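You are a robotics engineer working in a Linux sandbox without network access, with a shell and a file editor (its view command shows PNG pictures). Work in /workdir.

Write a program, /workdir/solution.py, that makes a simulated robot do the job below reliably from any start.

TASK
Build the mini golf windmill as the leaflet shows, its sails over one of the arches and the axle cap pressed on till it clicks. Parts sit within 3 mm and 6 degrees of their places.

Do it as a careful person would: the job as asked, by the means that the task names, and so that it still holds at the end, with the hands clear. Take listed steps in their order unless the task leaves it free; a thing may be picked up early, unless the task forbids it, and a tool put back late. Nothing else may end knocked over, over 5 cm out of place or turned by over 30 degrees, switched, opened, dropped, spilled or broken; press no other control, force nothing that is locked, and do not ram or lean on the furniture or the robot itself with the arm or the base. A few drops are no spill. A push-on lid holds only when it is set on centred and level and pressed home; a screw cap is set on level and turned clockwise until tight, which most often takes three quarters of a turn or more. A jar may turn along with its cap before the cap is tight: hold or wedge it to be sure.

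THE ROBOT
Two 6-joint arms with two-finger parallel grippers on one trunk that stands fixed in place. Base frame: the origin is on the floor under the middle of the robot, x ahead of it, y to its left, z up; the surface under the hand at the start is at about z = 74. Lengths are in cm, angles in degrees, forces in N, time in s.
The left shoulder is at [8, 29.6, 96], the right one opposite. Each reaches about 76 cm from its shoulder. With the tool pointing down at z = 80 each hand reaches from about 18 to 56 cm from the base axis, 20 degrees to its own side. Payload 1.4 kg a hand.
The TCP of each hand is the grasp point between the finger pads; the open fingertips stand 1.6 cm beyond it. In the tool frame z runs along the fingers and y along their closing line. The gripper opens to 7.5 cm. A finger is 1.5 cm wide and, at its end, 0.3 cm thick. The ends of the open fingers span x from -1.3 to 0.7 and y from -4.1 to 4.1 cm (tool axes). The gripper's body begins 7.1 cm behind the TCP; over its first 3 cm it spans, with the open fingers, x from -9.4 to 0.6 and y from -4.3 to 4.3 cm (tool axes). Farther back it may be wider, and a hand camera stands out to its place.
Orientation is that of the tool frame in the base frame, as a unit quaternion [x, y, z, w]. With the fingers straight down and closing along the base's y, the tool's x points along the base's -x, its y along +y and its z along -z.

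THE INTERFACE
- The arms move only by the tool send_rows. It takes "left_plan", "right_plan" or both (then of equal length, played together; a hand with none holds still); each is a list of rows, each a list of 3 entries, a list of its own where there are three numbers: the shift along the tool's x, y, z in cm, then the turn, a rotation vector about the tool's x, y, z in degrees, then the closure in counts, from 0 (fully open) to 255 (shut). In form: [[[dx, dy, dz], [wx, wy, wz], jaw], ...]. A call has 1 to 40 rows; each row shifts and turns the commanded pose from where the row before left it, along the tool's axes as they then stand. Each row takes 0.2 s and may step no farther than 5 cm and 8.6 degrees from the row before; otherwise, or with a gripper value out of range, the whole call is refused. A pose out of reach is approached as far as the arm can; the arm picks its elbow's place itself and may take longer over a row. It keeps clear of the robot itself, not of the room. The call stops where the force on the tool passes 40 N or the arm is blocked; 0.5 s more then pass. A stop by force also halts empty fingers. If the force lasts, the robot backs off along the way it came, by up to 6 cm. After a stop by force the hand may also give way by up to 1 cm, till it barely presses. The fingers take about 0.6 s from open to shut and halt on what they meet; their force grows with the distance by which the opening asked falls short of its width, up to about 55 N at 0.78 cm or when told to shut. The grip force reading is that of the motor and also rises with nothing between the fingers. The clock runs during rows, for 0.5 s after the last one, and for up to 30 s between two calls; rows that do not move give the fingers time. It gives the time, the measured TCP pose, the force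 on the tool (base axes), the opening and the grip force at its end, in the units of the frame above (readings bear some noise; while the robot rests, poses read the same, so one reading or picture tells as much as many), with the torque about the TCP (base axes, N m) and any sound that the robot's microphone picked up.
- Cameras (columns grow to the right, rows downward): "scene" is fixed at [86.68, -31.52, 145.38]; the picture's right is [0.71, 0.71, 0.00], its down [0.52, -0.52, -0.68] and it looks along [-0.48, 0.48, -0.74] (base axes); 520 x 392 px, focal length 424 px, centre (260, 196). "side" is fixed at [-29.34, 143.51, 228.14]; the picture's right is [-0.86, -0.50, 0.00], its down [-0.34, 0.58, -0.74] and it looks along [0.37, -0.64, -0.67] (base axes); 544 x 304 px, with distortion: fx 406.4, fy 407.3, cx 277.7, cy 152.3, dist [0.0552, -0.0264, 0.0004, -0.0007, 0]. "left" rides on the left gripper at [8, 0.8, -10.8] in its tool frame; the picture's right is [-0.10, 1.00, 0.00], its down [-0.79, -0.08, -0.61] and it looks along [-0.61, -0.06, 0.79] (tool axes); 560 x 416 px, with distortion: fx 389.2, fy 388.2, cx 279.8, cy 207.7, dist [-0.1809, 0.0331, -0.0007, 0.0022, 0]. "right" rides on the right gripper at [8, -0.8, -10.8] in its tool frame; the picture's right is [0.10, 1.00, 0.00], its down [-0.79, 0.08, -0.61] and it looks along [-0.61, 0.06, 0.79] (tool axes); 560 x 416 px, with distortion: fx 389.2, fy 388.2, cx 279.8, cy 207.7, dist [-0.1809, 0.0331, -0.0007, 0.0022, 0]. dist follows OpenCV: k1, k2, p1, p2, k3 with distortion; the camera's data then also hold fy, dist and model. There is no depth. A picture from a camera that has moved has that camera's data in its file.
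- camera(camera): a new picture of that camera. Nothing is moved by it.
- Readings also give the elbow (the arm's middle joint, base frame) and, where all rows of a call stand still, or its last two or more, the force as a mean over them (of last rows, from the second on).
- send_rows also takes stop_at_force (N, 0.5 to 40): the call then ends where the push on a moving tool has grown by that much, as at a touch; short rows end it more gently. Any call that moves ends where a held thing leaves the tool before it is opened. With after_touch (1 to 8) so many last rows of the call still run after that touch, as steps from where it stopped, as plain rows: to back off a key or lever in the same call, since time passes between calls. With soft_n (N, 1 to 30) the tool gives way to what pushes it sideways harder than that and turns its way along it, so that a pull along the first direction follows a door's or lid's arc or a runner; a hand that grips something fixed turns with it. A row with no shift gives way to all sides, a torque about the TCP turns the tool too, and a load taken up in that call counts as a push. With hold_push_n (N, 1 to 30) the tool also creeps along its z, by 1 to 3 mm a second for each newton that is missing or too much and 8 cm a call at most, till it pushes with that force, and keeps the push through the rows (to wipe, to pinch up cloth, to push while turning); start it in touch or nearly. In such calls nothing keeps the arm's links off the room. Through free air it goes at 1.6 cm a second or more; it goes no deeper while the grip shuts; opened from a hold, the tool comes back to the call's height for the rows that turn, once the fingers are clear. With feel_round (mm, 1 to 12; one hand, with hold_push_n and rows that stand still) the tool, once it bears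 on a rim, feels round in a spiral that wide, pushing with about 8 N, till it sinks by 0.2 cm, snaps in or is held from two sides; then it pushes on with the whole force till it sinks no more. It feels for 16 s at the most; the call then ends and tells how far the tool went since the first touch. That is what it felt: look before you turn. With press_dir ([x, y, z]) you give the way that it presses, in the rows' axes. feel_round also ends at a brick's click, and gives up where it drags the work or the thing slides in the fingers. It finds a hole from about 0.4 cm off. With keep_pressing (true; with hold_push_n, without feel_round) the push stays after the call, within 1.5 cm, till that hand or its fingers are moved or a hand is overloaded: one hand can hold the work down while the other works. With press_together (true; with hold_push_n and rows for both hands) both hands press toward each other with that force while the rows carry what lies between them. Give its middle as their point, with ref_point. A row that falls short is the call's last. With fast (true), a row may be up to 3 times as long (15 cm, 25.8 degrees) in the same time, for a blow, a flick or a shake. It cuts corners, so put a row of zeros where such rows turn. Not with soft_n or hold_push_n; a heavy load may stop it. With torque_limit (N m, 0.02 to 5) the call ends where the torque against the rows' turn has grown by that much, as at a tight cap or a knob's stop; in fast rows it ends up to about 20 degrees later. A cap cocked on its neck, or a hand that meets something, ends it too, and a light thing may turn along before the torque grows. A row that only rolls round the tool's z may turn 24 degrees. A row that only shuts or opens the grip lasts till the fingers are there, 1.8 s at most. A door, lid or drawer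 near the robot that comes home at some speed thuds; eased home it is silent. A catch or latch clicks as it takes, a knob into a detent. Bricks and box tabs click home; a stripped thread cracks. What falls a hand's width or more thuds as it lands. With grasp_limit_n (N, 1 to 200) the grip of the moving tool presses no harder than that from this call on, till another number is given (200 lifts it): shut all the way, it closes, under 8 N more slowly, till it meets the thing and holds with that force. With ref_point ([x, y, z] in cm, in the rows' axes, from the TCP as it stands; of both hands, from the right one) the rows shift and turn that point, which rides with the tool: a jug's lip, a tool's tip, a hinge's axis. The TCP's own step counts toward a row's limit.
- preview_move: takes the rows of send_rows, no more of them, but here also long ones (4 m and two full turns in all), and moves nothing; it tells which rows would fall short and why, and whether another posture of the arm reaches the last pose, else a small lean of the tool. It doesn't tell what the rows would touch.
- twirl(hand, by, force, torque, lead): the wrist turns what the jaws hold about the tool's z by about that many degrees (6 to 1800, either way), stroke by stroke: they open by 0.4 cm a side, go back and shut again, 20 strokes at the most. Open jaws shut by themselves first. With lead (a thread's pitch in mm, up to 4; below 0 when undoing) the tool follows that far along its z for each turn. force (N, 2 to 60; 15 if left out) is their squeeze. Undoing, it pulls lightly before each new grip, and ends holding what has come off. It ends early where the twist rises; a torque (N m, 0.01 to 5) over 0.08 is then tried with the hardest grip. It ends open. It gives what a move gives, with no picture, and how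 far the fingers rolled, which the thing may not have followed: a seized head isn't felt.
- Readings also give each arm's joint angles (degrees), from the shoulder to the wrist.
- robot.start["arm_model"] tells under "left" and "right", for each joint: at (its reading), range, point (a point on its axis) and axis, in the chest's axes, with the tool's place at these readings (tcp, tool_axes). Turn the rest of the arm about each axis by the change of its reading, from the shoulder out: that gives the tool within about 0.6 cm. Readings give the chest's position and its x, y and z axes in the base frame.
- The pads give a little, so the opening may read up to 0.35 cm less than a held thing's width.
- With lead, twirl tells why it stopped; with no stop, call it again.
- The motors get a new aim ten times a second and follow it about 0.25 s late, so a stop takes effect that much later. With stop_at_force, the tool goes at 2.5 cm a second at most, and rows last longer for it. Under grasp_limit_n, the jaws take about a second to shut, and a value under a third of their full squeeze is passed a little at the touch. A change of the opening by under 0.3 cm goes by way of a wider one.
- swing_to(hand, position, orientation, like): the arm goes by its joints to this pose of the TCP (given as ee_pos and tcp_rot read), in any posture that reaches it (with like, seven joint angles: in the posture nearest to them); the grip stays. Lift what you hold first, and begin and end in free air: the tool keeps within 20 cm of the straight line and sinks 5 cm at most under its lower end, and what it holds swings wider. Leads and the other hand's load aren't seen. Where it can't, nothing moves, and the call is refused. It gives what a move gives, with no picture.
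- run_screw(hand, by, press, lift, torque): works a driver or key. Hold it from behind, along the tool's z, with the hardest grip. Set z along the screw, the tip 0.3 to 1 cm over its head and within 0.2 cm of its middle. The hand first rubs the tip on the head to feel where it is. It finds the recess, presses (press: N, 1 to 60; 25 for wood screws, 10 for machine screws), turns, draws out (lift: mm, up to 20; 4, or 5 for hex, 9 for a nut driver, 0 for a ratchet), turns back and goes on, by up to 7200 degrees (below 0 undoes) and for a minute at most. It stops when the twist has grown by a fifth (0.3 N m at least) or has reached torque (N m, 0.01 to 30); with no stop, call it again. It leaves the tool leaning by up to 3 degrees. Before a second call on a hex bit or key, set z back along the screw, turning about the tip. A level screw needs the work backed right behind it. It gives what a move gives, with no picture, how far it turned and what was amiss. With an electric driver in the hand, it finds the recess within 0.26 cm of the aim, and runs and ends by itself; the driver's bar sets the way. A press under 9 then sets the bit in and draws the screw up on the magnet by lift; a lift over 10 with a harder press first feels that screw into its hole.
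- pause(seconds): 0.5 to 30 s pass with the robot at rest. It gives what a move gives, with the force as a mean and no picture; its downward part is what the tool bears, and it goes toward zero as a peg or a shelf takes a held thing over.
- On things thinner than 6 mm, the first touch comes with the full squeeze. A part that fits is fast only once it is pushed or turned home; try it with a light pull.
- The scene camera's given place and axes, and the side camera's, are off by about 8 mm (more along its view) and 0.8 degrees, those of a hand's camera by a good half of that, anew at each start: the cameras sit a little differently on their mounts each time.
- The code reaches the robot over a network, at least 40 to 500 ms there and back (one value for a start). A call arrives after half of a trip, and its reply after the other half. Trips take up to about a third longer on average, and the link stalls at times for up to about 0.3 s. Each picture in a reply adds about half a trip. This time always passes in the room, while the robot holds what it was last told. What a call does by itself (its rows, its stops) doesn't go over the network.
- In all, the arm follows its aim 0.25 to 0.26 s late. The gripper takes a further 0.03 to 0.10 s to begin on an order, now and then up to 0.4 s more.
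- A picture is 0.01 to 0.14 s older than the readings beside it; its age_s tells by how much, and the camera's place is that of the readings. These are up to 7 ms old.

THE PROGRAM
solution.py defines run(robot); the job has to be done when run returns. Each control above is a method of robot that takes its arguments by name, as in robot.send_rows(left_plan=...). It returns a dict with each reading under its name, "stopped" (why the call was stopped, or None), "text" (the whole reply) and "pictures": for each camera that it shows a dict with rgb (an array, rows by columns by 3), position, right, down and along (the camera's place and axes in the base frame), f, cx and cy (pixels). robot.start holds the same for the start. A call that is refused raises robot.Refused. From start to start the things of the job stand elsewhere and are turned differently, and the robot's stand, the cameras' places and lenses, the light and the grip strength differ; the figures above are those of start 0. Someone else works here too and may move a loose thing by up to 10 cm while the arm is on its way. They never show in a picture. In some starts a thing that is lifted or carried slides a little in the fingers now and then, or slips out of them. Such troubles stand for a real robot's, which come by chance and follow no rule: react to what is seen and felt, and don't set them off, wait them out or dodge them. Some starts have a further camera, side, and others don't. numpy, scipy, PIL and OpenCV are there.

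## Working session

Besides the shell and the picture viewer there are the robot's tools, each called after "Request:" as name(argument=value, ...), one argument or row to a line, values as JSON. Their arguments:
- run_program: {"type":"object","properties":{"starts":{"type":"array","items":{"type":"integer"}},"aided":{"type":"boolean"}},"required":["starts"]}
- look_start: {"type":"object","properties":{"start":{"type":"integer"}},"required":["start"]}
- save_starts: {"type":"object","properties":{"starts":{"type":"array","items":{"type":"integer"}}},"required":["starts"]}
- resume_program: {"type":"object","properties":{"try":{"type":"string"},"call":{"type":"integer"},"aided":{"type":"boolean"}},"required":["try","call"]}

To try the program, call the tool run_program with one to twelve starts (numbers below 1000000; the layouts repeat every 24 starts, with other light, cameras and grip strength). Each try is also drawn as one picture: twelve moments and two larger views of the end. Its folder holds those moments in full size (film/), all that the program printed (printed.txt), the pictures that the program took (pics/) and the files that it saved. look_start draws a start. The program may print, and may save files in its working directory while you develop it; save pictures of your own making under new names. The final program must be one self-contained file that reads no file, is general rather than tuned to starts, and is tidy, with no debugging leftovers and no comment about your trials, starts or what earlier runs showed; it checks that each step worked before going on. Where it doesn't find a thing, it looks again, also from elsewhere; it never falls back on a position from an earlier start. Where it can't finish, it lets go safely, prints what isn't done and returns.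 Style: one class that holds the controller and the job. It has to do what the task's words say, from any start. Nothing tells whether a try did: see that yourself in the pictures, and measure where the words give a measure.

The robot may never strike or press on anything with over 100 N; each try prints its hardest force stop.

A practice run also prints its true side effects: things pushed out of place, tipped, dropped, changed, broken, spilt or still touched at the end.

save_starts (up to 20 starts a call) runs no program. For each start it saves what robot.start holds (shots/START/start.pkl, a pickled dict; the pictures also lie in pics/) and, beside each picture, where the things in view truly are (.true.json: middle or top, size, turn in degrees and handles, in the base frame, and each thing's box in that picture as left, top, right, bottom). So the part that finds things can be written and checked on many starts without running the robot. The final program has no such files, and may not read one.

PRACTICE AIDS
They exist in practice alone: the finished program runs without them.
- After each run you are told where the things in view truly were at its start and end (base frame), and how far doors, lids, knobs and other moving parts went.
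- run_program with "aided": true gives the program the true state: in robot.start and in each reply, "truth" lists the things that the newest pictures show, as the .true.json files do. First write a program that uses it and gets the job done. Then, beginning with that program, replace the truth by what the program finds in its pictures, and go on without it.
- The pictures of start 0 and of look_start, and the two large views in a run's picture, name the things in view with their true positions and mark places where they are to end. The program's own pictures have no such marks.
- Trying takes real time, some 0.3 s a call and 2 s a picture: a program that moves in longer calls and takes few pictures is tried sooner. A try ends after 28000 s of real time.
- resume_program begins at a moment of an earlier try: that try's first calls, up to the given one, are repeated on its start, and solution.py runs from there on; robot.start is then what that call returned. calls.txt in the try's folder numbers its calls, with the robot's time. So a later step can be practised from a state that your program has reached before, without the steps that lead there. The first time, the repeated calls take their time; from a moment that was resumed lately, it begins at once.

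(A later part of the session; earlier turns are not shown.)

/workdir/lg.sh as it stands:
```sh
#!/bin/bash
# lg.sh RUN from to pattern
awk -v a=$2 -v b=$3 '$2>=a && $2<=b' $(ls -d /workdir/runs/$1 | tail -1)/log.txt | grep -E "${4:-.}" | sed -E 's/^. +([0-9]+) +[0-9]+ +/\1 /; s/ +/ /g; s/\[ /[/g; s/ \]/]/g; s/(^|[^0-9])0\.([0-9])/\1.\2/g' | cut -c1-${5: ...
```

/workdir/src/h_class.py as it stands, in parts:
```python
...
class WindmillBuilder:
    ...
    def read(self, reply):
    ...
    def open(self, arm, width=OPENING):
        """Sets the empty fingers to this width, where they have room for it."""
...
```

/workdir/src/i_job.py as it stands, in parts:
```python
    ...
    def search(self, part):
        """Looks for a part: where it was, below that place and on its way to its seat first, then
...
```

```bash
cd /workdir && tail -c +28001 src/i_job.py
```

```text
unt > 1:
                room = self.room(arm, q[:count], arm.width)
                if room[0] < 1.5:
                    self.glide(arm, tools[room.clip(None, 1.5).argmax()])

    def sits_well(self, part, doubt):
        """Measures a part that was let go, from other sides too if it doesn't seem to be in its place."""
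        part.cov, seek = spread([0.1, 0.1, doubt], [1, 1, 2], part.T), [part]
        if part.on == "head":
            part.cov, self.bodies["head"].cov = spread(0.3, 2), spread([0.2, 0.2, 0.1], [0.5, 0.8, 2.5])
            seek.append(self.bodies["head"])
        self.look(*self.arms, seek=seek)
        self.log("sits", part.name, "%.2f/%d" % (part.share, part.expected), self.misfit(part), "skew %.1f" % (self.skew() / DEGREE), self.tru(part))  #dbg
        if part.share < 0.6 or not self.is_seated(part):
            self.search(part)
        return self.is_seated(part)

    def push_home(self, arm, part):
        """Lowers the threaded part into its seat, presses it down and lets it go."""
        self.advance(arm, part, part.short, steer=0.3)
        if self.misfit(part)[0] > part.gates[-1] - 0.3:
            raise Trouble(f"the {part.name} hasn't gone in")
        goal, way = self.goal_of(part)
        if not part.short:
            self.press(arm, way)
        if part.kind in ("deck", "tube", "head"):
            self.centre(arm, part)
        self.let_go(arm)
        if part.short:
            part.T = shifted(goal, -way * part.short / 2)

    def slide_on(self, arm, part):
        """Hangs the threaded part on the axle and pushes it along loose, so that it can't jam."""
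        depth = part.gates[0] - 1.2
        if self.misfit(part)[0] > depth:
            self.advance(arm, part, depth, 0.05 * Z, steer=0.3)
        if self.misfit(part)[0] > depth + 0.3:
            raise Trouble(f"the {part.name} hasn't gone onto the axle")
        self.straighten(arm, part)
        (goal, way), tips = self.goal_of(part), apply(arm.tool, FINGER_TIP * (X + Z))
        back = goal[:3, 3] - way * part.shape.points[:, 2].max()
        tool = shifted(arm.tool, back - tips[(tips @ way).argmax()])
        arm.held = None
        self.grip(arm, arm.width + 1.2)
        self.creep(arm, shifted(tool, -way * (self.misfit(part)[0] + 0.6)), PAD, -way, within=0.1)
        self.grip(arm, 1.5)
        self.creep(arm, shifted(tool, 0.1 * way), PAD, way, steer=0.4)
        part.T = goal
        self.back_off(arm)

    def insert(self, arm, part):
        """Fits the held part and lets it go. True if it then sits in its place."""
        arm = self.carry(arm, part)
        self.watch(arm, part, stray=self.setbacks > 0)
        misfit = self.misfit(part)
        for gate in part.gates:
            if (misfit > [gate - 0.3, 0.3, 3]).any() and not self.clicked:
                self.thread(arm, part, gate)
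            if part.detour:
                self.advance(arm, part, part.gates[-1] + 1.2)
                part.detour = 0
        finish = self.click_on if part.kind == "cap" else self.slide_on if part.on == "head" else self.push_home
        finish(arm, part)
        return self.sits_well(part, 0.2 + part.short / 2)

    def is_finished(self, part):
        if part.kind == "cap":
            return self.clicked and abs(self.skew()) < min(2.2 + 0.3 * self.setbacks, 3.5) * DEGREE
        return self.is_seated(part) or (part.on == "head" and self.clicked)

    def install(self, part):
        """One step of the leaflet, from whatever state an earlier attempt has left."""
        for arm in self.arms.values():
            if arm.held and (arm.held is not part or self.setbacks == 4):
                self.put_down(arm)
        if self.holder(part) and not self.is_engaged(part):
            self.examine(self.holder(part), part)
        if not self.holder(part) and (part.lost or self.setbacks):
            self.search(part)
        if self.holder(part) or not self.is_finished(part):
            if not self.insert(self.holder(part) or self.pick_up(part), part) and part.kind == "arched wall":
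                self.tamp(part)
            if not self.is_finished(part):
                raise Trouble(f"the {part.name} doesn't sit as it should")
        if part.on != "head":  # of its equal poses, the one from which the next part's seat is counted
            part.T = part.T @ inv(self.goal_of(part)[0]) @ self.seats(part)[0][0]
        part.done = True
        self.log("RESULT", part.name, self.misfit(part), self.tru(part))  #dbg
        self.save(part.name + " done")  #dbg

    def next_part(self):
        """The first part that is missing, unless later ones are in its way."""
        missing = next((part for part in self.parts if not part.done), None)
        later = self.parts[self.parts.index(missing):] if missing else []
        return None if any(part.done and part.kind != missing.kind for part in later) else missing

    def proceed(self):
        """Takes stock of the hands, the board and, in doubt, the mill, and fits the next part."""
        self.read(self.robot.pause(seconds=1.5))
        for arm in self.arms.values():
            if not arm.in_step:
                self.get_in_step(arm)
            if arm.held and arm.width < 0.25:
                arm.held.lost, arm.held = True, None
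        self.follow_board()
        if self.setbacks in (2, 5) or any(body.done and body.share < 0.6 and body.expected > 40
                                          for body in self.bodies.values()):
            self.inspect()
        if self.next_part():
            self.install(self.next_part())
        if not self.next_part():
            self.inspect()

    def tamp(self, part):
        """Pushes an arched wall home with the fingertips, if it has got stuck in its slots."""
        if (self.misfit(part) > [part.gates[-1], 0.8, 10]).any():
            return
        goal, way = self.goal_of(part)
        tools = pinches(WALL_HEIGHT * Z, Y, 4, np.arange(0, 41, 10), floor=WALL_HEIGHT)
        arm = self.touch(self.arms.values(), tools, 4, way, part)
        self.log("TAMP", self.misfit(part), lvl=0)  #dbg
        self.creep(arm, goal @ inv(part.T) @ arm.tool, PAD, way, step=0.3, steer=0.3)
        self.press(arm, way)
        part.T = goal
        self.back_off(arm)
        self.sits_well(part, 0.5)

    def free_place(self, arm, part, count=30000):
        """The tool's pose that sets the held part down: where it came from, or else on the board.
        The squat spacer and cap may be let go leaning, since they then fall upright."""
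        headings, spin = turn(Z, self.rng.uniform(0, 360, (2, count)))
        leans = self.rng.uniform(0, 42, count) * (part.kind in ("spacer", "cap"))
        rests = self.rng.integers(len(part.rests), size=count)
        turns = headings @ turn(X, leans) @ spin @ np.array(part.rests)[rests]
        places = pose(np.c_[self.rng.uniform(-1, 1, (count, 2)) * (BOARD_HALF - 3),
                            BOARD_TOP - (turns[:, 2] @ part.shape.points.T).min(1)], turns)
        places = np.concatenate([[part.origin], places @ self.rng.choice(part.twins, count)])
        tools, cost = places @ inv(arm.grip), np.r_[0, 1 + leans / 40 + 3 * (rests > 0)]
        some = np.isfinite(strain(arm, joints_for(arm, tools))) & (tools[:, 2, 2] < 0.2)
        places, tools, cost = places[some], tools[some], cost[some]
        things = [h for body in self.known() if body not in (part, self.board) for h in hulls_of(body)]
        room = distance(apply(places, part.shape.points[::7]), things + list(hulls_of(self.board)[1:])).min(1)
        cost += np.where(cost > 0, np.where(room > 1, 0.5 * (4 - room).clip(0), np.inf), 0)
        cost += self.reach_costs(arm, shifted(tools, 0.3 * Z), arm.width + 1.2, self.obstacles(), 4.5 * Z)
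        self.log("place", cost.min(), np.isfinite(cost).sum())  #dbg
        if not np.isfinite(cost).any():
            raise Trouble(f"there is no place for the {part.name}")
        return tools[(cost + 0.3 * self.setbacks * self.rng.random(len(cost))).argmin()]

    def put_down(self, arm):
        """Leaves the held part where it is if its seat bears it, and else at a free place."""
        part = arm.held
        if self.misfit(part)[0] > part.gates[0] - 0.5 or not self.is_engaged(part):
            tool = self.free_place(arm, part)
            self.withdraw(self.other(arm))
            self.travel(arm, joints_for(arm, shifted(tool, 4.5 * Z)))
            self.look(arm.name)
            self.creep(arm, tool, PAD, -Z)
        self.relax(arm)
        self.let_go(arm)

    def persist(self, attempts, step, *arguments):
        """Carries out a step, and again if something goes wrong. False if it never worked."""
        for self.setbacks in range(attempts):
            try:
                step(*arguments)
                return True
            except (Trouble, ValueError, self.robot.Refused) as trouble:
                print(f"Setback: {trouble}")
                self.log("TROUBLE", trouble)  #dbg
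                self.save("trouble %d" % _L.n)  #dbg
        return False

    def build(self):
        """Goes through the leaflet as far as it can, and leaves the hands empty and clear."""
        if self.persist(3, self.survey):
            for _ in range(2 * len(self.parts)):
                if not (self.next_part() and self.persist(8, self.proceed)):
                    break
        for arm in self.arms.values():
            if arm.held:
                self.persist(3, self.put_down, arm)
        for arm in self.arms.values():
            self.persist(3, self.withdraw, arm)
        missing = [part.name for part in self.parts if not part.done]
        print(f"Not done: {', '.join(missing)}." if missing else "The windmill is built.")


def run(robot):
    WindmillBuilder(robot).build()
```

```bash
cd /workdir && grep -nE "STATE|thud|TROUBLE|FOUND|BOARD" runs/052_start205/log.txt | cut -c1-170 | tail -50
```

```text
1635:1 1089   207 BOARD scene [ 0.03  0.07 -0.05] 0.47/346
1636:1 1089   207 BOARD side [0.01 0.01 0.04] 0.65/295
1655:1 1105   219 BOARD scene [ 0.03 -0.03 -0.07] 0.86/333
1656:1 1105   219 BOARD side [0.03 0.03 0.04] 0.77/142
1663:1 1113   220 BOARD scene [ 0.03 -0.03 -0.04] 0.82/385
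1664:1 1113   220 BOARD side [0.02 0.03 0.05] 0.76/137
1671:1 1121   221 BOARD scene [ 0.02 -0.02 -0.01] 0.63/497
1672:1 1121   221 BOARD side [0.04 0.03 0.01] 0.78/144
1685:1 1135   222 BOARD scene [-0.04  0.24  0.06] 0.49/351
1686:1 1135   222 BOARD side [-0.    0.03  0.05] 0.87/158
1693:1 1143   222 BOARD scene [-0.01  0.23 -0.07] 0.45/324
1694:1 1143   222 BOARD side [0.   0.02 0.04] 0.79/166
1712:1 1155   243 TROUBLE the spacer can't be found
1713:1 1155   243 STATE trouble 1155 call 1155 t 1893.3
1714:1 1158   243 BOARD scene [-0.05  0.27  0.02] 0.49/358
1715:1 1158   243 BOARD side [0.03 0.03 0.02] 0.77/145
1720:1 1164   244 BOARD scene [-0.01  0.25 -0.04] 0.50/355
1721:1 1164   244 BOARD side [-0.03  0.03  0.13] 0.71/231
1728:1 1172   245 BOARD scene [-0.05  0.26  0.12] 0.36/282
1729:1 1172   245 BOARD side [-0.03  0.01  0.08] 0.67/309
1736:1 1180   245 BOARD scene [-0.07  0.28  0.11] 0.47/342
1737:1 1180   245 BOARD side [-0.01  0.01  0.05] 0.66/296
1756:1 1196   256 BOARD scene [ 0.02 -0.02 -0.02] 0.80/359
1757:1 1196   256 BOARD side [0.03 0.03 0.06] 0.76/142
1764:1 1204   257 BOARD scene [ 0.02 -0.03 -0.01] 0.83/390
1765:1 1204   257 BOARD side [0.03 0.03 0.07] 0.77/138
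1782:1 1222   258 BOARD scene [-0.08  0.24  0.1 ] 0.49/354
1783:1 1222   258 BOARD side [-0.01  0.02  0.09] 0.94/138
1790:1 1230   259 BOARD scene [-0.1   0.26  0.16] 0.48/348
1791:1 1230   259 BOARD side [ 0.05  0.   -0.06] 0.81/204
1809:1 1242   279 TROUBLE the spacer can't be found
1810:1 1242   279 STATE trouble 1242 call 1242 t 2038.9
1811:1 1245   280 BOARD scene [-0.07  0.29  0.06] 0.49/358
1812:1 1245   280 BOARD side [0.03 0.03 0.05] 0.78/145
1817:1 1251   281 BOARD scene [-0.02  0.29 -0.05] 0.49/357
1818:1 1251   281 BOARD side [-0.02  0.01  0.11] 0.66/247
1825:1 1259   282 BOARD scene [-0.08  0.28  0.12] 0.40/301
1826:1 1259   282 BOARD side [-0.02 -0.    0.08] 0.67/311
1833:1 1267   282 BOARD scene [-0.04  0.29  0.03] 0.49/356
1834:1 1267   282 BOARD side [-0.01  0.    0.1 ] 0.65/263
1853:1 1283   293 BOARD scene [ 0.01 -0.01 -0.01] 0.66/486
1854:1 1283   293 BOARD side [-0.03  0.04  0.15] 0.71/111
1861:1 1291   294 BOARD scene [ 0.02 -0.03  0.02] 0.68/566
1862:1 1291   294 BOARD side [0.01 0.03 0.07] 0.74/127
1879:1 1309   295 BOARD scene [-0.03  0.1   0.06] 0.45/332
1880:1 1309   295 BOARD side [-0.    0.    0.05] 0.79/185
1887:1 1317   296 BOARD scene [0.   0.03 0.05] 0.45/331
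1888:1 1317   296 BOARD side [0.01 0.01 0.02] 0.76/177
1905:1 1329   316 TROUBLE the spacer can't be found
1906:1 1329   316 STATE trouble 1329 call 1329 t 2193.4
```

```bash
cd /workdir && grep -nE "STATE|thud|TROUBLE|FOUND" runs/052_start205/log.txt | cut -c1-170 | head -40; grep -n thud runs/052_start205/calls.txt | head
```

```text
19:1   15     2 STATE first plain wall call 15 t 159.0
90:1   55     3 STATE first plain wall done call 55 t 203.3
140:1   85     4 STATE second plain wall call 85 t 255.1
205:1  122     5 STATE second plain wall done call 122 t 295.8
254:1  152     8 STATE first arched wall call 152 t 354.2
386:1  224    10 STATE first arched wall done call 224 t 432.4
432:1  252    14 STATE second arched wall call 252 t 484.6
587:1  336    16 STATE second arched wall done call 336 t 577.9
635:1  365    18 STATE deck call 365 t 628.2
716:1  409    19 STATE deck done call 409 t 677.5
768:1  440    22 STATE tube call 440 t 732.5
855:1  487    23 STATE tube done call 487 t 785.8
905:1  517    25 STATE head call 517 t 837.6
984:1  560    26 STATE head done call 560 t 885.3
989:1  563    28 TROUBLE no hand can take the spacer to its place
990:1  563    28 STATE trouble 563 call 563 t 889.2
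1009:0  580    30 FOUND spacer [-16.16  13.28   0.81] [0. 0. 1.] False 
1050:1  603    32 STATE spacer again call 603 t 968.1
1154:0  663    36 SOUND heard: thud, thud, thud, thud
1253:1  752    78 TROUBLE the spacer can't be found
1254:1  752    78 STATE trouble 752 call 752 t 1188.2
1383:1  863   119 TROUBLE the spacer can't be found
1384:1  863   119 STATE trouble 863 call 863 t 1379.4
1479:1  950   160 TROUBLE the spacer can't be found
1480:1  950   160 STATE trouble 950 call 950 t 1532.3
1575:1 1037   200 TROUBLE the spacer can't be found
1576:1 1037   200 STATE trouble 1037 call 1037 t 1698.2
1712:1 1155   243 TROUBLE the spacer can't be found
1713:1 1155   243 STATE trouble 1155 call 1155 t 1893.3
1809:1 1242   279 TROUBLE the spacer can't be found
1810:1 1242   279 STATE trouble 1242 call 1242 t 2038.9
1905:1 1329   316 TROUBLE the spacer can't be found
1906:1 1329   316 STATE trouble 1329 call 1329 t 2193.4
```

```bash
cd /workdir && sed -n 985,1175p runs/052_start205/log.txt | grep -vE " send |  creep" | sed -E 's/^. +([0-9]+) +[0-9]+ +/\1 /; s/ +/ /g; s/\[ /[/g; s/ \]/]/g; s/(^|[^0-9])0\.([0-9])/\1.\2/g' | cut -c1-200; sed -n 650,668p runs/052_start205/calls.txt | cut -c1-200
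```

```text
563 BOARD scene [.05 -.06 -.11] .92/364
563 BOARD side [-.03 .1 .01] .87/278
563 plan spacer left inf = inf + .47 best inf .37 [0. 0. .29] [0. 0. -1.]
563 plan spacer right inf = inf + .56 best inf .38 [0. 0. .29] [0. 0. -1.]
563 TROUBLE no hand can take the spacer to its place
563 STATE trouble 563 call 563 t 889.2
566 BOARD scene [.05 -.06 -.1] .92/363
566 BOARD side [-.03 .11 .02] .87/277
567 travel right 1.8 2 18 [-10. -5. 100. 62. 0. 0.] [-13.53 -29.25 28.49]
569 travel left 1.8 1 30 [-43.61 20.84 93.19 67.59 2.51 -84.94] [-18.81 8.48 18.39]
572 look left .95 of 540 [.02 .02 .06 -.19 .02 .01] #572
572 boboar .96/350 babase .96/79 fiplai .98/27 search .73/34 dedeck 1.00/21 tutube 1.00/9 cacap 1.00/15
573 travel left 1.8 1 13 [-63.41 20.86 98.74 67.97 -17.72 -44.03] [-25.49 11.55 16.18]
576 look left .88 of 563 [.05 -.09 -.06 -.35 .02 .14] #576
576 boboar .86/327 babase .98/98 fiplai .95/10 seplai .97/26 fiarch .56/16 search .84/58 dedeck .86/10 cacap 1.00/15
577 travel left 1.8 1 12 [-21.48 14.82 106.38 63.23 18.95 30.87] [-15.71 23.27 16.53]
580 look left .97 of 570 [-.06 -.09 -.05 -.06 .39 -.16] #580
580 boboar .98/351 babase .97/58 fiplai .75/8 seplai .97/16 search .94/28 sasail .97/106
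580 hints spacer | [-13.8 13.7 .7] .23/60
580 detect spacer | [-16.2 13.3 .8] .60 1.00/88
580 FOUND spacer [-16.16 13.28 .81] [0. 0. 1.] False 
580 plan spacer left .72 = .19 + .47 best .17 .37 [0. 0. .39] [-.17 0. -.98]
580 plan spacer right .96 = .36 + .56 best .14 .38 [0. 0. .29] [0. 0. -1.]
582 travel left 1.8 1 15 [-41.59 27.36 116.4 31.66 -8.24 -60.08] [-16.39 13.22 4.72]
585 look left .92 of 526 [.03 -.01 .03 .1 .03 .01] #585
585 boboar .93/360 babase .96/32 fiplai .93/11 fiarch .68/16 search .83/37 spspac .97/56 cacap .95/11
585 confirm spacer .97/56 [-16.2 13.27 .85] 
592 look left .84 of 391 [.04 -.01 .02 -.04 0. .05] #592
592 boboar .80/256 babase .97/23 fiplai 1.00/3 fiarch .71/8 search .91/30 spspac .94/64 cacap 1.00/5
592 confirm spacer .94/64 [-16.18 13.26 .85] 
596 gripped 2.35 4.9 [-.07 -.05 .04 .15 -.01 .65]
598 end spacer [.45]
599 travel left 1.8 2 33 [-62.51 42.49 113.26 -68.7 -56.78 77.85] [-4.52 .23 21.52]
602 travel right 1.8 1 14 [23.21 16.51 72.59 68.31 -12.2 96.31] [-5.25 -.22 32.99]
603 observer right [-.41 .14 .9] side [.16 .63 .76]
603 STATE spacer again call 603 t 968.1
606 look left .98 of 384 [-.08 -.11 -.01 -.07 -.16 -.18] #605
606 look right .93 of 427 [.07 -.1 .05 -.11 -.09 -.07] #606
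606 boboar .96/125 babase .96/91 fiplai .96/53 seplai 1.00/20 search 1.00/26 dedeck .90/161 tutube .98/54 hehead .96/182 spspac .97/64 sasail .88/32
606 measure spacer .97/64 .96/182 [-6.76 -.29 .05 .02 -1.03 -3.8] slid [.13 0. -.02 -.5 -3.72 .01] on [6.54 .08 19.5] 
614 look left 1.00 of 403 [-.02 -.02 .01 -.08 -.06 -.09] #613
614 look right .92 of 391 [-.01 -.03 .01 -.03 -.01 .14] #614
614 boboar .95/121 babase .92/76 fiplai 1.00/49 seplai 1.00/20 search .98/12 dedeck .91/162 tutube 1.00/87 hehead .98/185 spspac .97/65 sasail 1.00/13
614 measure spacer .97/65 .98/185 [-5.3 .05 .14 .01 -.15 -1.23] slid [0. 0. .01 0. .02 .04] on [6.56 .07 19.47] 
620 look left 1.00 of 396 [0. .02 -.01 .06 -.07 .08] #619
620 look right .94 of 387 [0. -.02 -0. -.06 -.03 .11] #620
620 boboar .96/125 babase .93/75 fiplai 1.00/47 seplai 1.00/20 search 1.00/11 dedeck .91/158 tutube 1.00/87 hehead .99/180 spspac .98/64 sasail 1.00/11
620 measure spacer .98/64 .99/180 [-4.9 -.01 .09 0. -.15 -1.01] slid [.02 0. .01 -.2 .21 -.06] on [6.58 .06 19.46] 
628 look left .98 of 371 [-.02 -.02 -.04 .09 -.03 0.] #627
628 look right .92 of 378 [-0. .01 0. -.04 .02 .1] #628
628 boboar .93/129 babase .91/71 fiplai .93/40 seplai 1.00/20 search 1.00/10 dedeck .92/138 tutube .95/92 hehead .99/175 spspac .97/63 sasail 1.00/7
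628 measure spacer .97/63 .99/175 [-4.08 -.12 .1 0. -.4 -1.11] slid [-.02 -.01 -0. -.03 .08 -.02] on [6.69 .01 19.49] 
634 look left .98 of 345 [-0. -.01 0. .02 -.03 .03] #633
634 look right .94 of 350 [-.01 -.01 .01 -.01 .04 .07] #634
634 boboar .95/118 babase .94/64 fiplai .94/34 seplai 1.00/21 search .86/7 dedeck .94/125 tutube .98/92 hehead .98/167 spspac .96/63
634 measure spacer .96/63 .98/167 [-3.4 -.07 .12 .01 -.83 -.42] slid [-0. .01 .01 .03 -.04 .04] on [6.75 .05 19.49] 
656 look left .25 of 380 [.09 .09 -0. 0. .05 .28] #655
656 look right .52 of 406 [-.01 .02 -.03 .01 -.03 .03] #656
656 boboar .93/126 babase .85/90 fiplai .21/47 seplai .57/12 search .12/18 dedeck .18/163 tutube .10/93 hehead .22/177 spspac .07/46 sasail 1.00/11
658 BOARD scene [-.01 -.07 -.15] .75/510
658 BOARD side [-.04 .21 .27] .78/225
661 look left .37 of 351 [.84 .54 .43 .14 -.25 1.04] #660
661 look right .53 of 406 [-.06 .18 -.1 -.17 -.09 .03] #661
661 boboar .90/121 babase .87/88 fiplai .34/41 seplai .48/16 search .00/10 dedeck .46/148 tutube .29/89 hehead .19/183 spspac .16/48 sasail .09/7
661 sits spacer .16/48 [-0. .01 .09] skew -1.2 
662 travel left 1.8 2 35 [10. -5. 100. 62. 0. 0.] [-9.49 41.11 28.49]
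663 SOUND heard: thud, thud, thud, thud
664 travel right 1.8 1 35 [32.55 3.63 104.32 39.55 9.25 -85.54] [-3.81 -8.35 27.]
667 look right .51 of 730 [.02 -.04 -.1 .08 .25 -.21] #667
667 boboar .86/211 babase .69/100 fiplai .01/30 seplai .18/22 fiarch .08/18 search .02/21 dedeck .14/114 tutube .26/29 hehead .07/99 sasail 1.00/65 cacap .99/17
669 BOARD scene [-.04 .23 .03] .47/340
669 BOARD side [-.03 .02 -.12] .67/244
671 look right .50 of 728 [.05 -.07 -.13 .15 .29 -.2] #671
671 boboar .85/211 babase .71/100 fiplai .00/31 seplai .15/20 fiarch .05/18 search .03/21 dedeck .15/112 tutube .25/31 hehead .06/99 sasail 1.00/64 cacap .95/17
672 travel right 1.8 1 8 [56.02 15.78 97. 50.28 45.75 -52.59] [-9.63 -2.11 27.02]
675 look right .54 of 696 [.03 -.01 -.01 -.06 -.05 -.08] #675
675 boboar .95/190 babase .64/116 fiplai .10/16 seplai .09/26 search .07/28 dedeck .10/93 tutube .09/28 hehead .07/94 sasail .99/82 cacap .94/18
677 BOARD scene [-.06 .27 .09] .34/267
677 BOARD side [-.03 .06 -.02] .67/310
679 look right .55 of 695 [.07 -.06 -.01 .04 -0. -.07] #679
679 boboar .95/191 babase .65/117 fiplai .03/15 seplai .07/27 search .06/28 dedeck .09/90 tutube .14/28 hehead .08/94 sasail .97/83 cacap .96/18
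680 travel right 1.8 1 34 [24.42 17.67 76.37 61.12 -10.79 100.96] [-3.54 .94 31.11]
683 look right .45 of 537 [-.04 .09 -.02 .01 -.05 .13] #683
683 boboar .86/145 babase .69/106 fiplai .00/21 seplai .00/14 search .13/14 dedeck .06/92 tutube .16/18 hehead .03/91 sasail .94/32
650 923.4 s pause
651 923.8 s camera
652 928.5 s send_rows
653 929.0 s preview_move
654 932.9 s send_rows
655 934.3 s pause
656 934.8 s camera
657 936.5 s send_rows
658 937.8 s send_rows
659 939.2 s send_rows
660 940.5 s send_rows
661 941.7 s send_rows
662 943.2 s pause
663 943.6 s camera
664 945.2 s send_rows
665 946.4 s send_rows
666 947.5 s send_rows
667 950.1 s send_rows
668 952.9 s send_rows
```

```bash
cd /workdir && ./lg.sh 052_start205 628 655 'creep|send' 170; cat t8.py | head -30; python3 t8.py 052_start205 633 634 655 656
```

```text
628 creep [.68 .03 -.03 -0. .4 1.11] lag [.05 .01 -.24 .21 .06 -.12] [-1.5 1.6 -.4]
629 send left 1 lag [.07 .34 -.43 .9 .02 -.48] F [-1.4 1.6 1.3] w 2.28 None
629 creep [.44 -.08 -.1 .01 .59 .85] lag [.11 -.08 -.32 .25 .42 .06] [-1.4 1.6 1.3]
630 send left 1 lag [.04 .45 -.56 .92 .12 -.35] F [-2.4 2.6 2.7] w 2.28 None
630 creep [.14 -.15 -.08 .13 .57 .74] lag [.11 -.17 -.33 .37 .4 -.07] [-2.4 2.6 2.7]
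631 send left 1 lag [-.06 .38 -.42 .83 .04 -.34] F [-1.9 1.7 1.3] w 2.28 None
631 creep [-.09 -.12 -.05 .13 .56 .73] lag [.02 -.17 -.33 .36 .4 -.09] [-1.9 1.7 1.3]
635 send left 2 lag [.02 .35 -.11 -.08 .19 -.17] F [-.8 1.9 -.1] w 3.48 None
635 creep [-1.81 -.43 .15 -.39 -.32 -.08] lag [.04 -.08 -.23 -.03 .09 -.17] [-.8 1.9 -.1]
636 send left 1 lag [-.14 .42 -.07 -1.69 -.8 .03] F [.6 -1. .3] w 3.48 None
636 creep [-1.47 -.26 .07 .05 -.17 -.04] lag [-.1 .11 .06 -1.16 -.61 .64] [.6 -1. .3]
637 send left 1 lag [-.07 .34 .12 -1.41 -.57 .1] F [.5 0. 1.9] w 3.48 None
637 creep [-1.08 -.09 -.05 .59 .06 -.13] lag [-.08 .15 -.02 -.77 -.43 .49] [.5 0. 1.9]
638 send left 1 lag [-.04 .19 .18 -1.17 -.28 .02] F [1.2 -1.4 .2] w 3.48 None
638 creep [-.76 -.09 .01 .42 .11 -.31] lag [-.06 .1 0. -.7 -.35 .24] [1.2 -1.4 .2]
639 send left 1 lag [-.06 -.06 .32 -1.29 -.24 .17] F [.9 -2. -.1] w 3.48 None
639 creep [-.5 -.03 .18 .22 -.03 -.24] lag [-.09 .11 .18 -.76 -.46 .16] [.9 -2. -.1]
640 send left 1 lag [-.1 -.23 .24 -1.57 -.41 .39] F [2.5 -1.8 -2.1] w 3.48 None
640 creep [-.23 -.01 .34 .09 -.22 -.09] lag [-.11 .12 .45 -1.03 -.71 .3] [2.5 -1.8 -2.1]
641 send left 1 lag [-.04 -.38 .17 -.59 -.24 .3] F [1.1 -2.4 -1.6] w 3.48 None
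641 creep [-.05 -.04 .09 .88 .21 -.22] lag [-.07 .09 .38 -.42 -.36 .19] [1.1 -2.4 -1.6]
642 send left 1 lag [-0. -.47 .2 -.38 -.18 .22] F [.9 -.9 -1.6] w 3.48 None
642 creep [.01 -0. .06 1. .31 -.23] lag [-.04 .11 .4 -.38 -.3 .17] [.9 -.9 -1.6]
643 send left 2 lag [.02 -.14 .18 -.47 -.14 .27] F [-.4 1.5 -.4] w 1.68 None
643 creep [4.13 .09 -.24 1.26 .4 -.24] lag [-.02 .11 .15 -.13 -.21 .16] [-.4 1.5 -.4]
644 send left 3 lag [.08 .22 -.28 .42 .44 .05] F [-1.5 3.2 2.2] w 1.97 None
644 creep [3.18 .05 -.11 .28 -.04 .27] lag [.11 -.16 -.13 .38 .15 -.35] [-1.5 3.2 2.2]
645 send left 2 lag [.09 .26 -.39 1.13 .5 -.11] F [-1.9 3. 1.7] w 1.49 None
645 creep [2.41 -.01 -.22 .65 .26 .22] lag [.14 -.19 -.28 .78 .46 -.39] [-1.9 3. 1.7]
646 send left 2 lag [.05 .17 -.36 1.57 .44 -.06] F [-2.7 3.2 1.5] w 1.49 None
646 creep [1.76 -.01 -.17 .71 .29 .16] lag [.1 -.19 -.33 1.17 .65 -.38] [-2.7 3.2 1.5]
647 send left 1 lag [.06 .57 -.46 .72 .27 -.06] F [-2.4 2.4 1.2] w 1.49 None
647 creep [1.34 .02 -.19 .04 -.04 .26] lag [.12 -.16 -.42 .67 .4 -.2] [-2.4 2.4 1.2]
648 send left 1 lag [.16 .56 -.36 .89 .39 -.1] F [-3.5 2.9 2.1] w 1.49 None
648 creep [1.06 .08 -.21 .17 .05 .24] lag [.18 -.1 -.52 .87 .53 -.21] [-3.5 2.9 2.1]
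649 send left 1 lag [.15 .56 -.26 1.17 .45 -.27] F [-3.5 2.7 3.9] w 1.49 None
649 creep [.74 .05 -.26 .23 .2 .16] lag [.16 -.09 -.66 1.03 .74 -.28] [-3.5 2.7 3.9]
650 send left 1 lag [.12 .62 -.34 1.74 .33 -.14] F [-3.1 1.7 4.9] w 1.49 None
650 creep [.43 .03 -.29 .72 .4 .25] lag [.15 -.09 -.8 1.62 1. -.18] [-3.1 1.7 4.9]
651 send left 1 lag [.12 .65 -.12 1.76 .45 -.28] F [-3.5 2.5 5.3] w 1.49 None
651 creep [.1 .02 -.36 .73 .49 .12] lag [.12 -.07 -.97 1.73 1.16 -.31] [-3.5 2.5 5.3]
652 send left 1 lag [.1 .51 -.2 2.13 .31 -.44] F [-3.6 2.1 5.2] w 1.49 None
652 creep [-.01 0. -.37 .74 .61 .21] lag [.11 -.07 -.9 1.68 1.25 -.2] [-3.6 2.1 5.2]
653 send left 7 lag [-.22 -.12 .02 .04 -.73 .12] F [2.2 -2.3 -1.] w 1.61 None
exec(open('dev.py').read())
R=loadrun(sys.argv[1]);ims=[]
for c in sys.argv[2:]:
    c=c.split(':');calls=[v[0] for v in R[1]];k=int(c[0]);k=calls[k] if k<0 else k
    v,B=getview(R,k)
    if len(c)>1:
        p=[b for b in B if b.name.startswith(c[1])][0];im=zoom(v,B if len(c)<4 else [make_body('x','cap',pose([0,0,-99]))],p.T[:3,3],float(c[2]) if len(c)>2 else 5,420)
    else: im=draw(v,B,1.2)
    cv2.putText(im,'%d %s'%(k,v.name),(3,14),0,.5,(0,255,255),1);ims.append(im)
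grid(ims,min(len(ims),2 if max(i.shape[1] for i in ims)>500 else 3),'v/a.png')
```

View /workdir/v/a.png

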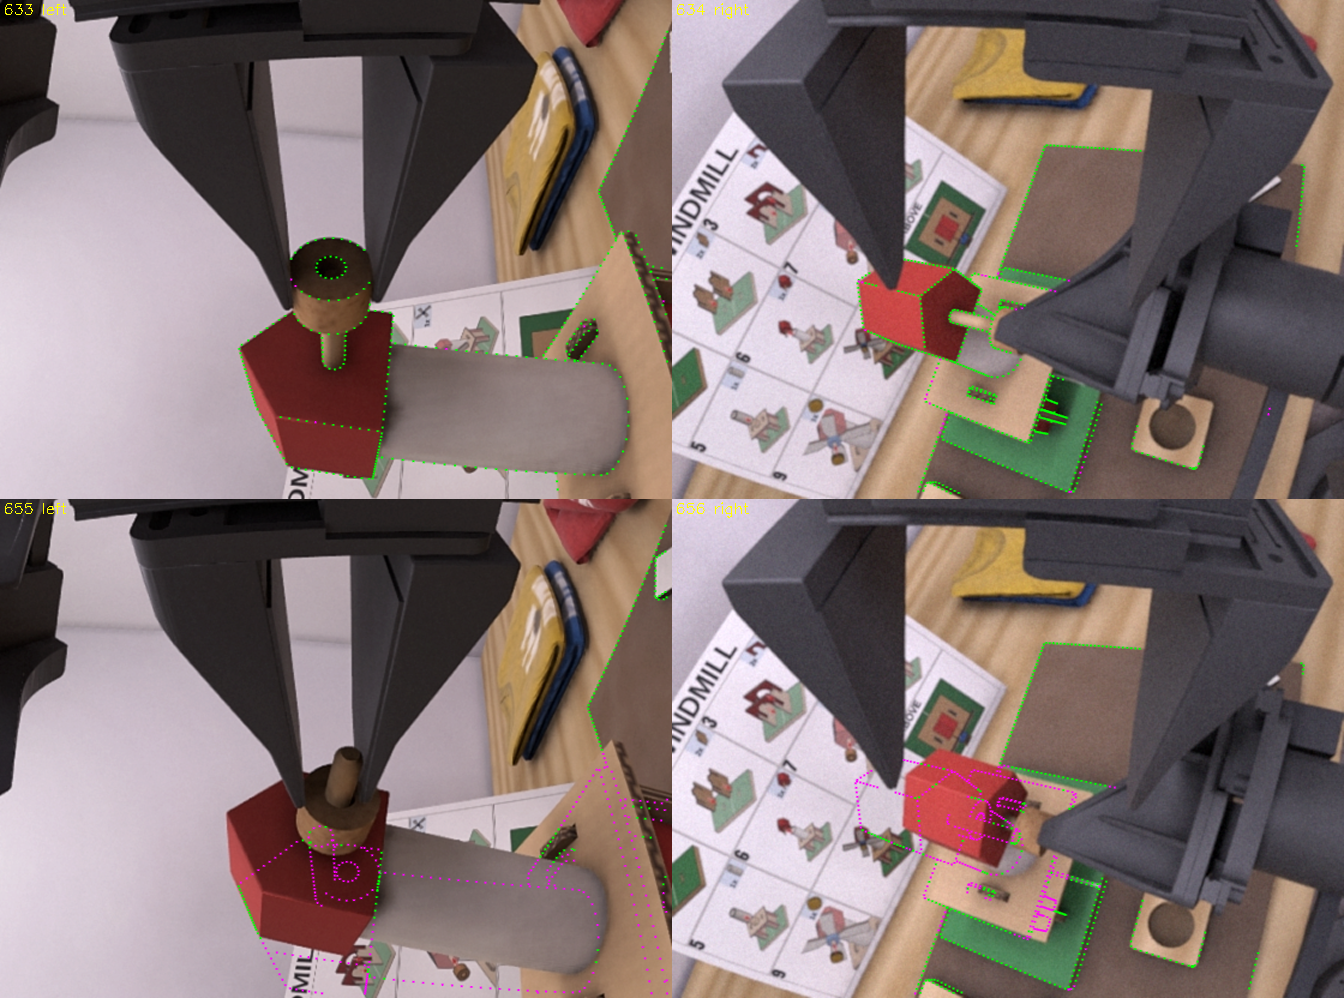

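```bash
cd /workdir && cat > t53.py <<'E'
import re,glob,sys
for d in sorted(sum([glob.glob('runs/%s*'%a) for a in sys.argv[1:]],[])):
    L=open(d+'/log.txt').read().split('\n'); out=[]; last=None;seq=[]
    for i,l in enumerate(L):
        m=re.search(r' send (\w+) \d+ lag.* w ([\d.]+)',l)
        if m and 1.4<float(m[2])<1.6 and 'creep' in L[i+1]:
            v=[list(map(float,x.split())) for x in re.findall(r'\[([^\]]*)\]',L[i+1])]
            seq.append(v)
        elif m and seq:
            if len(seq)>3 and seq[0][0][0]>1:
                v=seq[-1];out.append('%s miss %5.2f %5.2f lag %5.2f %5.2f %5.2f F %4.1f %4.1f'%(m[1][0],v[0][1],v[0][2],*v[1][:3],v[2][0],v[2][2]))
            seq=[]
    print(d[5:].replace('_start',' '),' | '.join(out))
E
python3 t53.py 044 049 052; python3 t8.py 052_start205 657:deck:14 658:deck:14; cat src/d_kit.py | sed -n 1,200p | grep -nE -i "spacer|sail|axle|base|head" | cut -c1-170
```

```text
044 168 l miss -0.06 -0.10 lag  0.16 -0.16  0.01 F -3.5  0.0 | r miss -0.11 -0.09 lag  0.06 -0.09 -0.53 F -2.3  0.5
044 169 l miss  0.13 -0.31 lag  0.10  0.22 -0.88 F -2.3  2.1 | r miss  0.09  0.03 lag  0.33  0.31  0.16 F -1.8  0.6
044 171 r miss -0.06 -0.11 lag  0.00  0.01 -0.43 F -3.6  0.9 | r miss -0.02 -0.03 lag  0.14  0.13  0.08 F -2.9  0.1
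044 172 r miss -0.02  0.04 lag  0.02  0.03 -0.41 F -1.5  1.2 | r miss -0.04 -0.06 lag -0.06  0.01 -0.43 F -3.1  0.1
044 174 r miss -0.02 -0.11 lag  0.03  0.09 -0.08 F -2.7  0.3 | r miss -0.04  0.00 lag  0.24  0.18  0.14 F -3.7  0.2
044 175 r miss  0.01 -0.14 lag  0.13  0.20 -0.08 F -3.1  0.5
044 176 l miss -0.01  0.05 lag  0.08 -0.08 -0.25 F -2.5  0.7 | r miss -0.00 -0.05 lag  0.15  0.30  0.09 F -3.2 -0.1
044 178 r miss -0.02 -0.04 lag  0.20  0.26  0.09 F -3.1  0.4 | r miss  0.01  0.01 lag -0.01  0.02 -0.22 F -2.4  1.3
044 179 r miss -0.05 -0.07 lag  0.25  0.21  0.01 F -3.4 -0.4
044 182 l miss  0.10 -0.06 lag  0.03 -0.09  0.04 F -1.7  1.1 | r miss  0.03 -0.02 lag  0.17  0.29  0.11 F -2.9 -0.2
044 183 r miss -0.02 -0.07 lag  0.25  0.15  0.01 F -2.5  0.9 | r miss -0.04 -0.03 lag  0.22  0.22  0.15 F -2.5  0.2
044 191 r miss -0.06 -0.08 lag -0.04  0.03 -0.46 F -2.4  1.2 | r miss  0.03  0.07 lag  0.04  0.01 -0.26 F -2.8  1.2
049 192 l miss -0.02  0.02 lag  0.23 -0.17  0.14 F -2.8  0.7 | r miss  0.02 -0.13 lag  0.07  0.07 -0.57 F -2.9  1.6
049 193 l miss -0.01  0.05 lag  0.06 -0.09 -0.31 F -2.4  1.2 | r miss -0.05 -0.02 lag  0.19  0.30  0.11 F -2.4  0.5
049 194 l miss -0.06 -0.05 lag  0.00 -0.27  0.07 F -1.9  1.0 | r miss -0.00  0.02 lag  0.18  0.29  0.06 F -2.1 -0.7
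049 196 r miss  0.04 -0.05 lag  0.04  0.06 -0.46 F -2.9  0.0 | r miss  0.05 -0.07 lag  0.01  0.18 -0.44 F -3.2  1.9
049 201 r miss -0.07 -0.07 lag  0.02  0.01 -0.28 F -1.8  1.9 | r miss -0.02 -0.01 lag  0.14  0.18  0.19 F -2.9  1.1
049 203 l miss  0.00 -0.08 lag  0.04 -0.12 -0.38 F -1.7  0.4 | r miss -0.03 -0.08 lag  0.20  0.24  0.04 F -2.2 -0.7
049 204 r miss  0.05  0.08 lag  0.13  0.20  0.14 F -1.4  1.7
049 205 l miss  0.02  0.23 lag  0.15 -0.07 -0.33 F -2.0  0.9 | r miss -0.01  0.01 lag  0.25  0.23  0.18 F -3.9  0.4
049 207 r miss -0.02 -0.09 lag -0.02  0.03 -0.19 F -2.6 -0.9 | r miss -0.02  0.02 lag  0.21  0.22  0.22 F -2.5  0.9
049 208 r miss  0.02  0.06 lag  0.06  0.10 -0.42 F -2.9  0.1 | r miss -0.07 -0.09 lag  0.10 -0.04 -0.52 F -2.9  0.6
049 210 l miss  0.02  0.02 lag  0.15 -0.17  0.13 F -1.8 -1.0 | r miss -0.09 -0.08 lag  0.03  0.09  0.07 F -1.9  1.1
049 213 r miss -0.08  0.02 lag  0.20  0.17  0.14 F -1.7  0.2 | r miss -0.05 -0.02 lag  0.18  0.29  0.15 F -3.1  1.2
052 205 l miss  0.00 -0.37 lag  0.11 -0.07 -0.90 F -3.6  5.2
3:TABLE = 74.0  # in the robot's base frame
5:BASE_ON_BOARD = np.array([6.5, 0.0, 2.4])  # the middle of the base's top
7:AXLE_Z, AXLE_ROOT, AXLE_TIP = 2.0, -2.5, -7.1  # in the head's frame
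23:def base_plate(x, y, top):
48:        "board with base": make_shape(board + [base_plate(*BASE_ON_BOARD)], 0.5),
49:        "base": make_shape([base_plate(0, 0, 0)], 0.5),
60:        "head": make_shape([prism(gable, AXLE_ROOT, 2.5, "x", "red"),
61:                            prism(circle(0, AXLE_Z, 0.4, 12), AXLE_TIP + 0.1, AXLE_ROOT, "x", "wood",
66:        "spacer": make_shape([ring(1.2, 0.43, -0.8, 0.8, "cork")], 0.25),
67:        "sails": make_shape(blades + [ring(1.4, 0.44, 0.6, 1.8, "blue"),Traceback (most recent call last):
  File "/workdir/t8.py", line 5, in <module>
    v,B=getview(R,k)
        ~~~~~~~^^^^^
  File "<string>", line 49, in getview
IndexError: list index out of range
```

View /workdir/v/a.png

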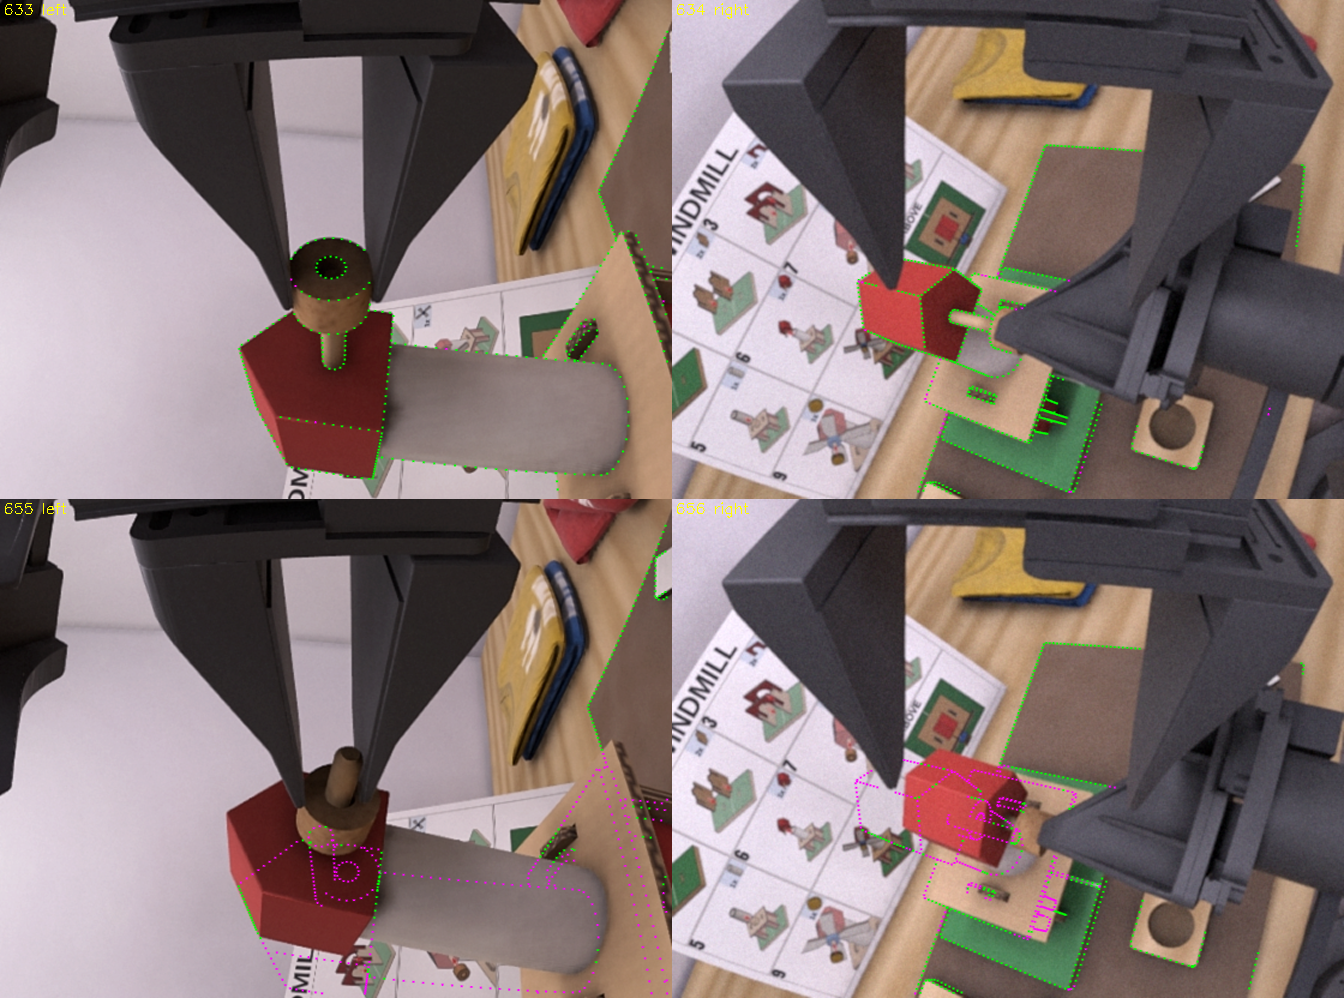

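```bash
cd /workdir && ls runs/052_start205/pics | grep png | awk 'NR%40==0' | head -20; sed -n 40,60p dev.py | cut -c1-200; grep -n "camera" runs/052_start205/calls.txt | awk -F: '$1>715 && $1<735'; grep -c camera <(head -727 runs/052_start205/calls.txt);  sed -n 1,75p src/d_kit.py
```

```text
1081_scene.png
1168_scene.png
1243_scene.png
1327_side.png
1414_side.png
268_left.png
450_left.png
646_left.png
799_scene.png
890_right.png
974_side.png
        def f(**kw):
            s.i+=1;_L.n=s.i;r=s.rec[s.i];assert r[0]==k,(s.i,r[0],k)
            if isinstance(r[2],str): raise s.Refused(r[2])
            return r[2]
        return f
def rundir(r): return sorted(glob.glob('/workdir/runs/%s'%r))[-1]
def loadrun(r): return pickle.load(open(rundir(r)+'/rec.pkl','rb'))
KIND={p.name:p.kind for p in make_kit()};KIND['board']='board';KIND['sails']='sails'
def getview(R,call):
    c,name,T,cov,scr,B,cast=[v for v in R[1] if v[0]==call][-1]
    v=make_view(name,R[0][call][2]['pictures'][name],cast);v.T,v.cov,v.screens,v.call=T,cov,list(scr.astype(float)),call
    return v,[make_body(k,KIND[k],T) for k,T in B.items()]
def state(path):
    b=WindmillBuilder.__new__(WindmillBuilder);_restore(b,glob.glob('/workdir/runs/'+path)[0]);return b
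726:726 1030.3 s camera
727:727 1031.0 s camera
728:728 1031.8 s camera
729:729 1032.5 s camera
731:731 1035.4 s camera
732:732 1036.1 s camera
163
# ---------------------------------------------------------------- the kit

TABLE = 74.0  # in the robot's base frame
BOARD_HALF, BOARD_TOP = np.array([15.0, 27.0]), 0.6
BASE_ON_BOARD = np.array([6.5, 0.0, 2.4])  # the middle of the base's top
WALL_HEIGHT, WALL_Y, ARCH_X = 7.5, 3.8, 3.2
AXLE_Z, AXLE_ROOT, AXLE_TIP = 2.0, -2.5, -7.1  # in the head's frame
CAP_HEIGHT = 1.3
CAP_OVER = pose(CAP_HEIGHT * Z, turn(X, 180))  # swaps the cap's ends


def block(x, y, half_x, half_y, top):
    outline = mirrored([[half_x - 0.25, -half_y], [half_x, 0.25 - half_y], [half_x, half_y - 0.25],
                        [half_x - 0.25, half_y]])
    return prism(outline + [x, y], BOARD_TOP, top, "z", "wood", smooth=True)


def ring(radius, bore, low, high, colour, inside="hole"):
    marks = [(circle(0, 0, bore, 16 if bore < 1 else 28), inside, end) for end in (-1, 1)]
    return prism(circle(0, 0, radius), low, high, "z", colour, marks=marks, smooth=True)


def base_plate(x, y, top):
    marks = [(rect(x, y + side * WALL_Y, 1.6, 0.33), "hole", 1) for side in (-1, 1)]
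    marks.append((rect(x, y, 6.99, 0.15), "any", 1))
    return prism(rect(x, y, 7, 9.5), top - 1.8, top, "z", "green", "wood", marks)


def make_shapes():
    board = [prism(rect(0, 0, *BOARD_HALF), 0, BOARD_TOP, "z", "board"), block(8, 20, 5.5, 6, 2.2),
             block(-7.5, 20, 5.5, 6.2, 2.6), block(-7.5, 1.5, 2.8, 2.8, 3.1)]
    deck_marks = [(rect(0, y, 1.25, 0.37), "any", end) for y in (-WALL_Y, WALL_Y) for end in (-1, 1)]
    plain = mirrored([[1.35, -1.1], [1.55, -0.9], [1.55, 0], [4.8, 0], [4.8, 7.5], [3.75, 7.5],
                      [3.55, 7.3], [3.55, 3.75], [2.85, 3.75], [2.85, 7.3], [2.65, 7.5], [1.2, 7.5],
                      [1.2, 8.5], [1.0, 8.7]])
    bow = [[2.5 * np.sin(a), 3.2 + 2.5 * np.cos(a)] for a in np.radians([0.1, 30, 60, 90])]
    arch = mirrored(bow + [[2.5, 0], [3.25, 0], [3.45, 0.2], [3.45, 3.78], [4.15, 3.78],
                           [4.15, 0.2], [4.35, 0], [5.4, 0], [5.4, 7.48]])
    blade = np.array([[0.8, -0.73], [8.25, -0.73], [8.25, 2.42], [3.4, 2.04], [0.8, 0.62]])
    blades = [prism(blade @ turn(Z, a)[:2, :2].T, 0, 0.6, "z", "white", "flute")
              for a in (0, 90, 180, 270)]
    gable = [[-2.48, 0], [2.48, 0], [2.48, 3.55], [0, 5.6], [-2.48, 3.55]]
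    card = (-0.3, 0.3)
    return {
        "stand": make_shape([prism(rect(0, 0, 16.5, 43), 80, 86, "z", "finger")], 1.5,
                            [box((-16.5, 16.5), (-43, 43), (80, 86)), box((-4, 4), (-4, 4), (0, 156))]),
        "board": make_shape(board, 0.5),
        "board with base": make_shape(board + [base_plate(*BASE_ON_BOARD)], 0.5),
        "base": make_shape([base_plate(0, 0, 0)], 0.5),
        "plain wall": make_shape([prism(plain, *card, "y", "card", "flute")], 0.4,
                                 [box((-4.8, 4.8), card, (0, 7.5)), box((-1.2, 1.2), card, (7, 8.7)),
                                  box((-1.55, 1.55), card, (-1.1, 1))]),
        "arched wall": make_shape([prism(arch, *card, "x", "red", "flute")], 0.4,
                                  [box(card, (-5.4, 5.4), (5, 7.5)), box(card, (2.5, 5.4), (0, 7)),
                                   box(card, (-5.4, -2.5), (0, 7))]),
        "deck": make_shape([prism(rect(0, 0, 5, 6), 0, 0.6, "z", "card", "flute", deck_marks),
                            prism(circle(0, 0, 1.89), 0.6, 2.4, "z", "cork", smooth=True, rims=(-1,)),
                            prism(circle(0, 0, 1.65), 2.75, 2.8, "z", "cork", smooth=True, rims=(1,))]),
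        "tube": make_shape([ring(2.25, 1.93, -4.5, 4.5, "grey", "any")]),
        "head": make_shape([prism(gable, AXLE_ROOT, 2.5, "x", "red"),
                            prism(circle(0, AXLE_Z, 0.4, 12), AXLE_TIP + 0.1, AXLE_ROOT, "x", "wood",
                                  smooth=True),
                            prism(circle(0, 0, 1.89), -1.6, 0, "z", "cork", smooth=True, rims=()),
                            prism(circle(0, 0, 1.65), -2, -1.95, "z", "cork", smooth=True, rims=(-1,))],
                           0.3),
        "spacer": make_shape([ring(1.2, 0.43, -0.8, 0.8, "cork")], 0.25),
        "sails": make_shape(blades + [ring(1.4, 0.44, 0.6, 1.8, "blue"),
                                      prism(circle(0, 0, 1.1), 0, 0.6, "z", "white", smooth=True,
                                            rims=())]),
        "cap": make_shape([prism(circle(0, 0, 1.4), 0, CAP_HEIGHT, "z", "yellow", smooth=True)], 0.25),
    }


SHAPES = make_shapes()
```

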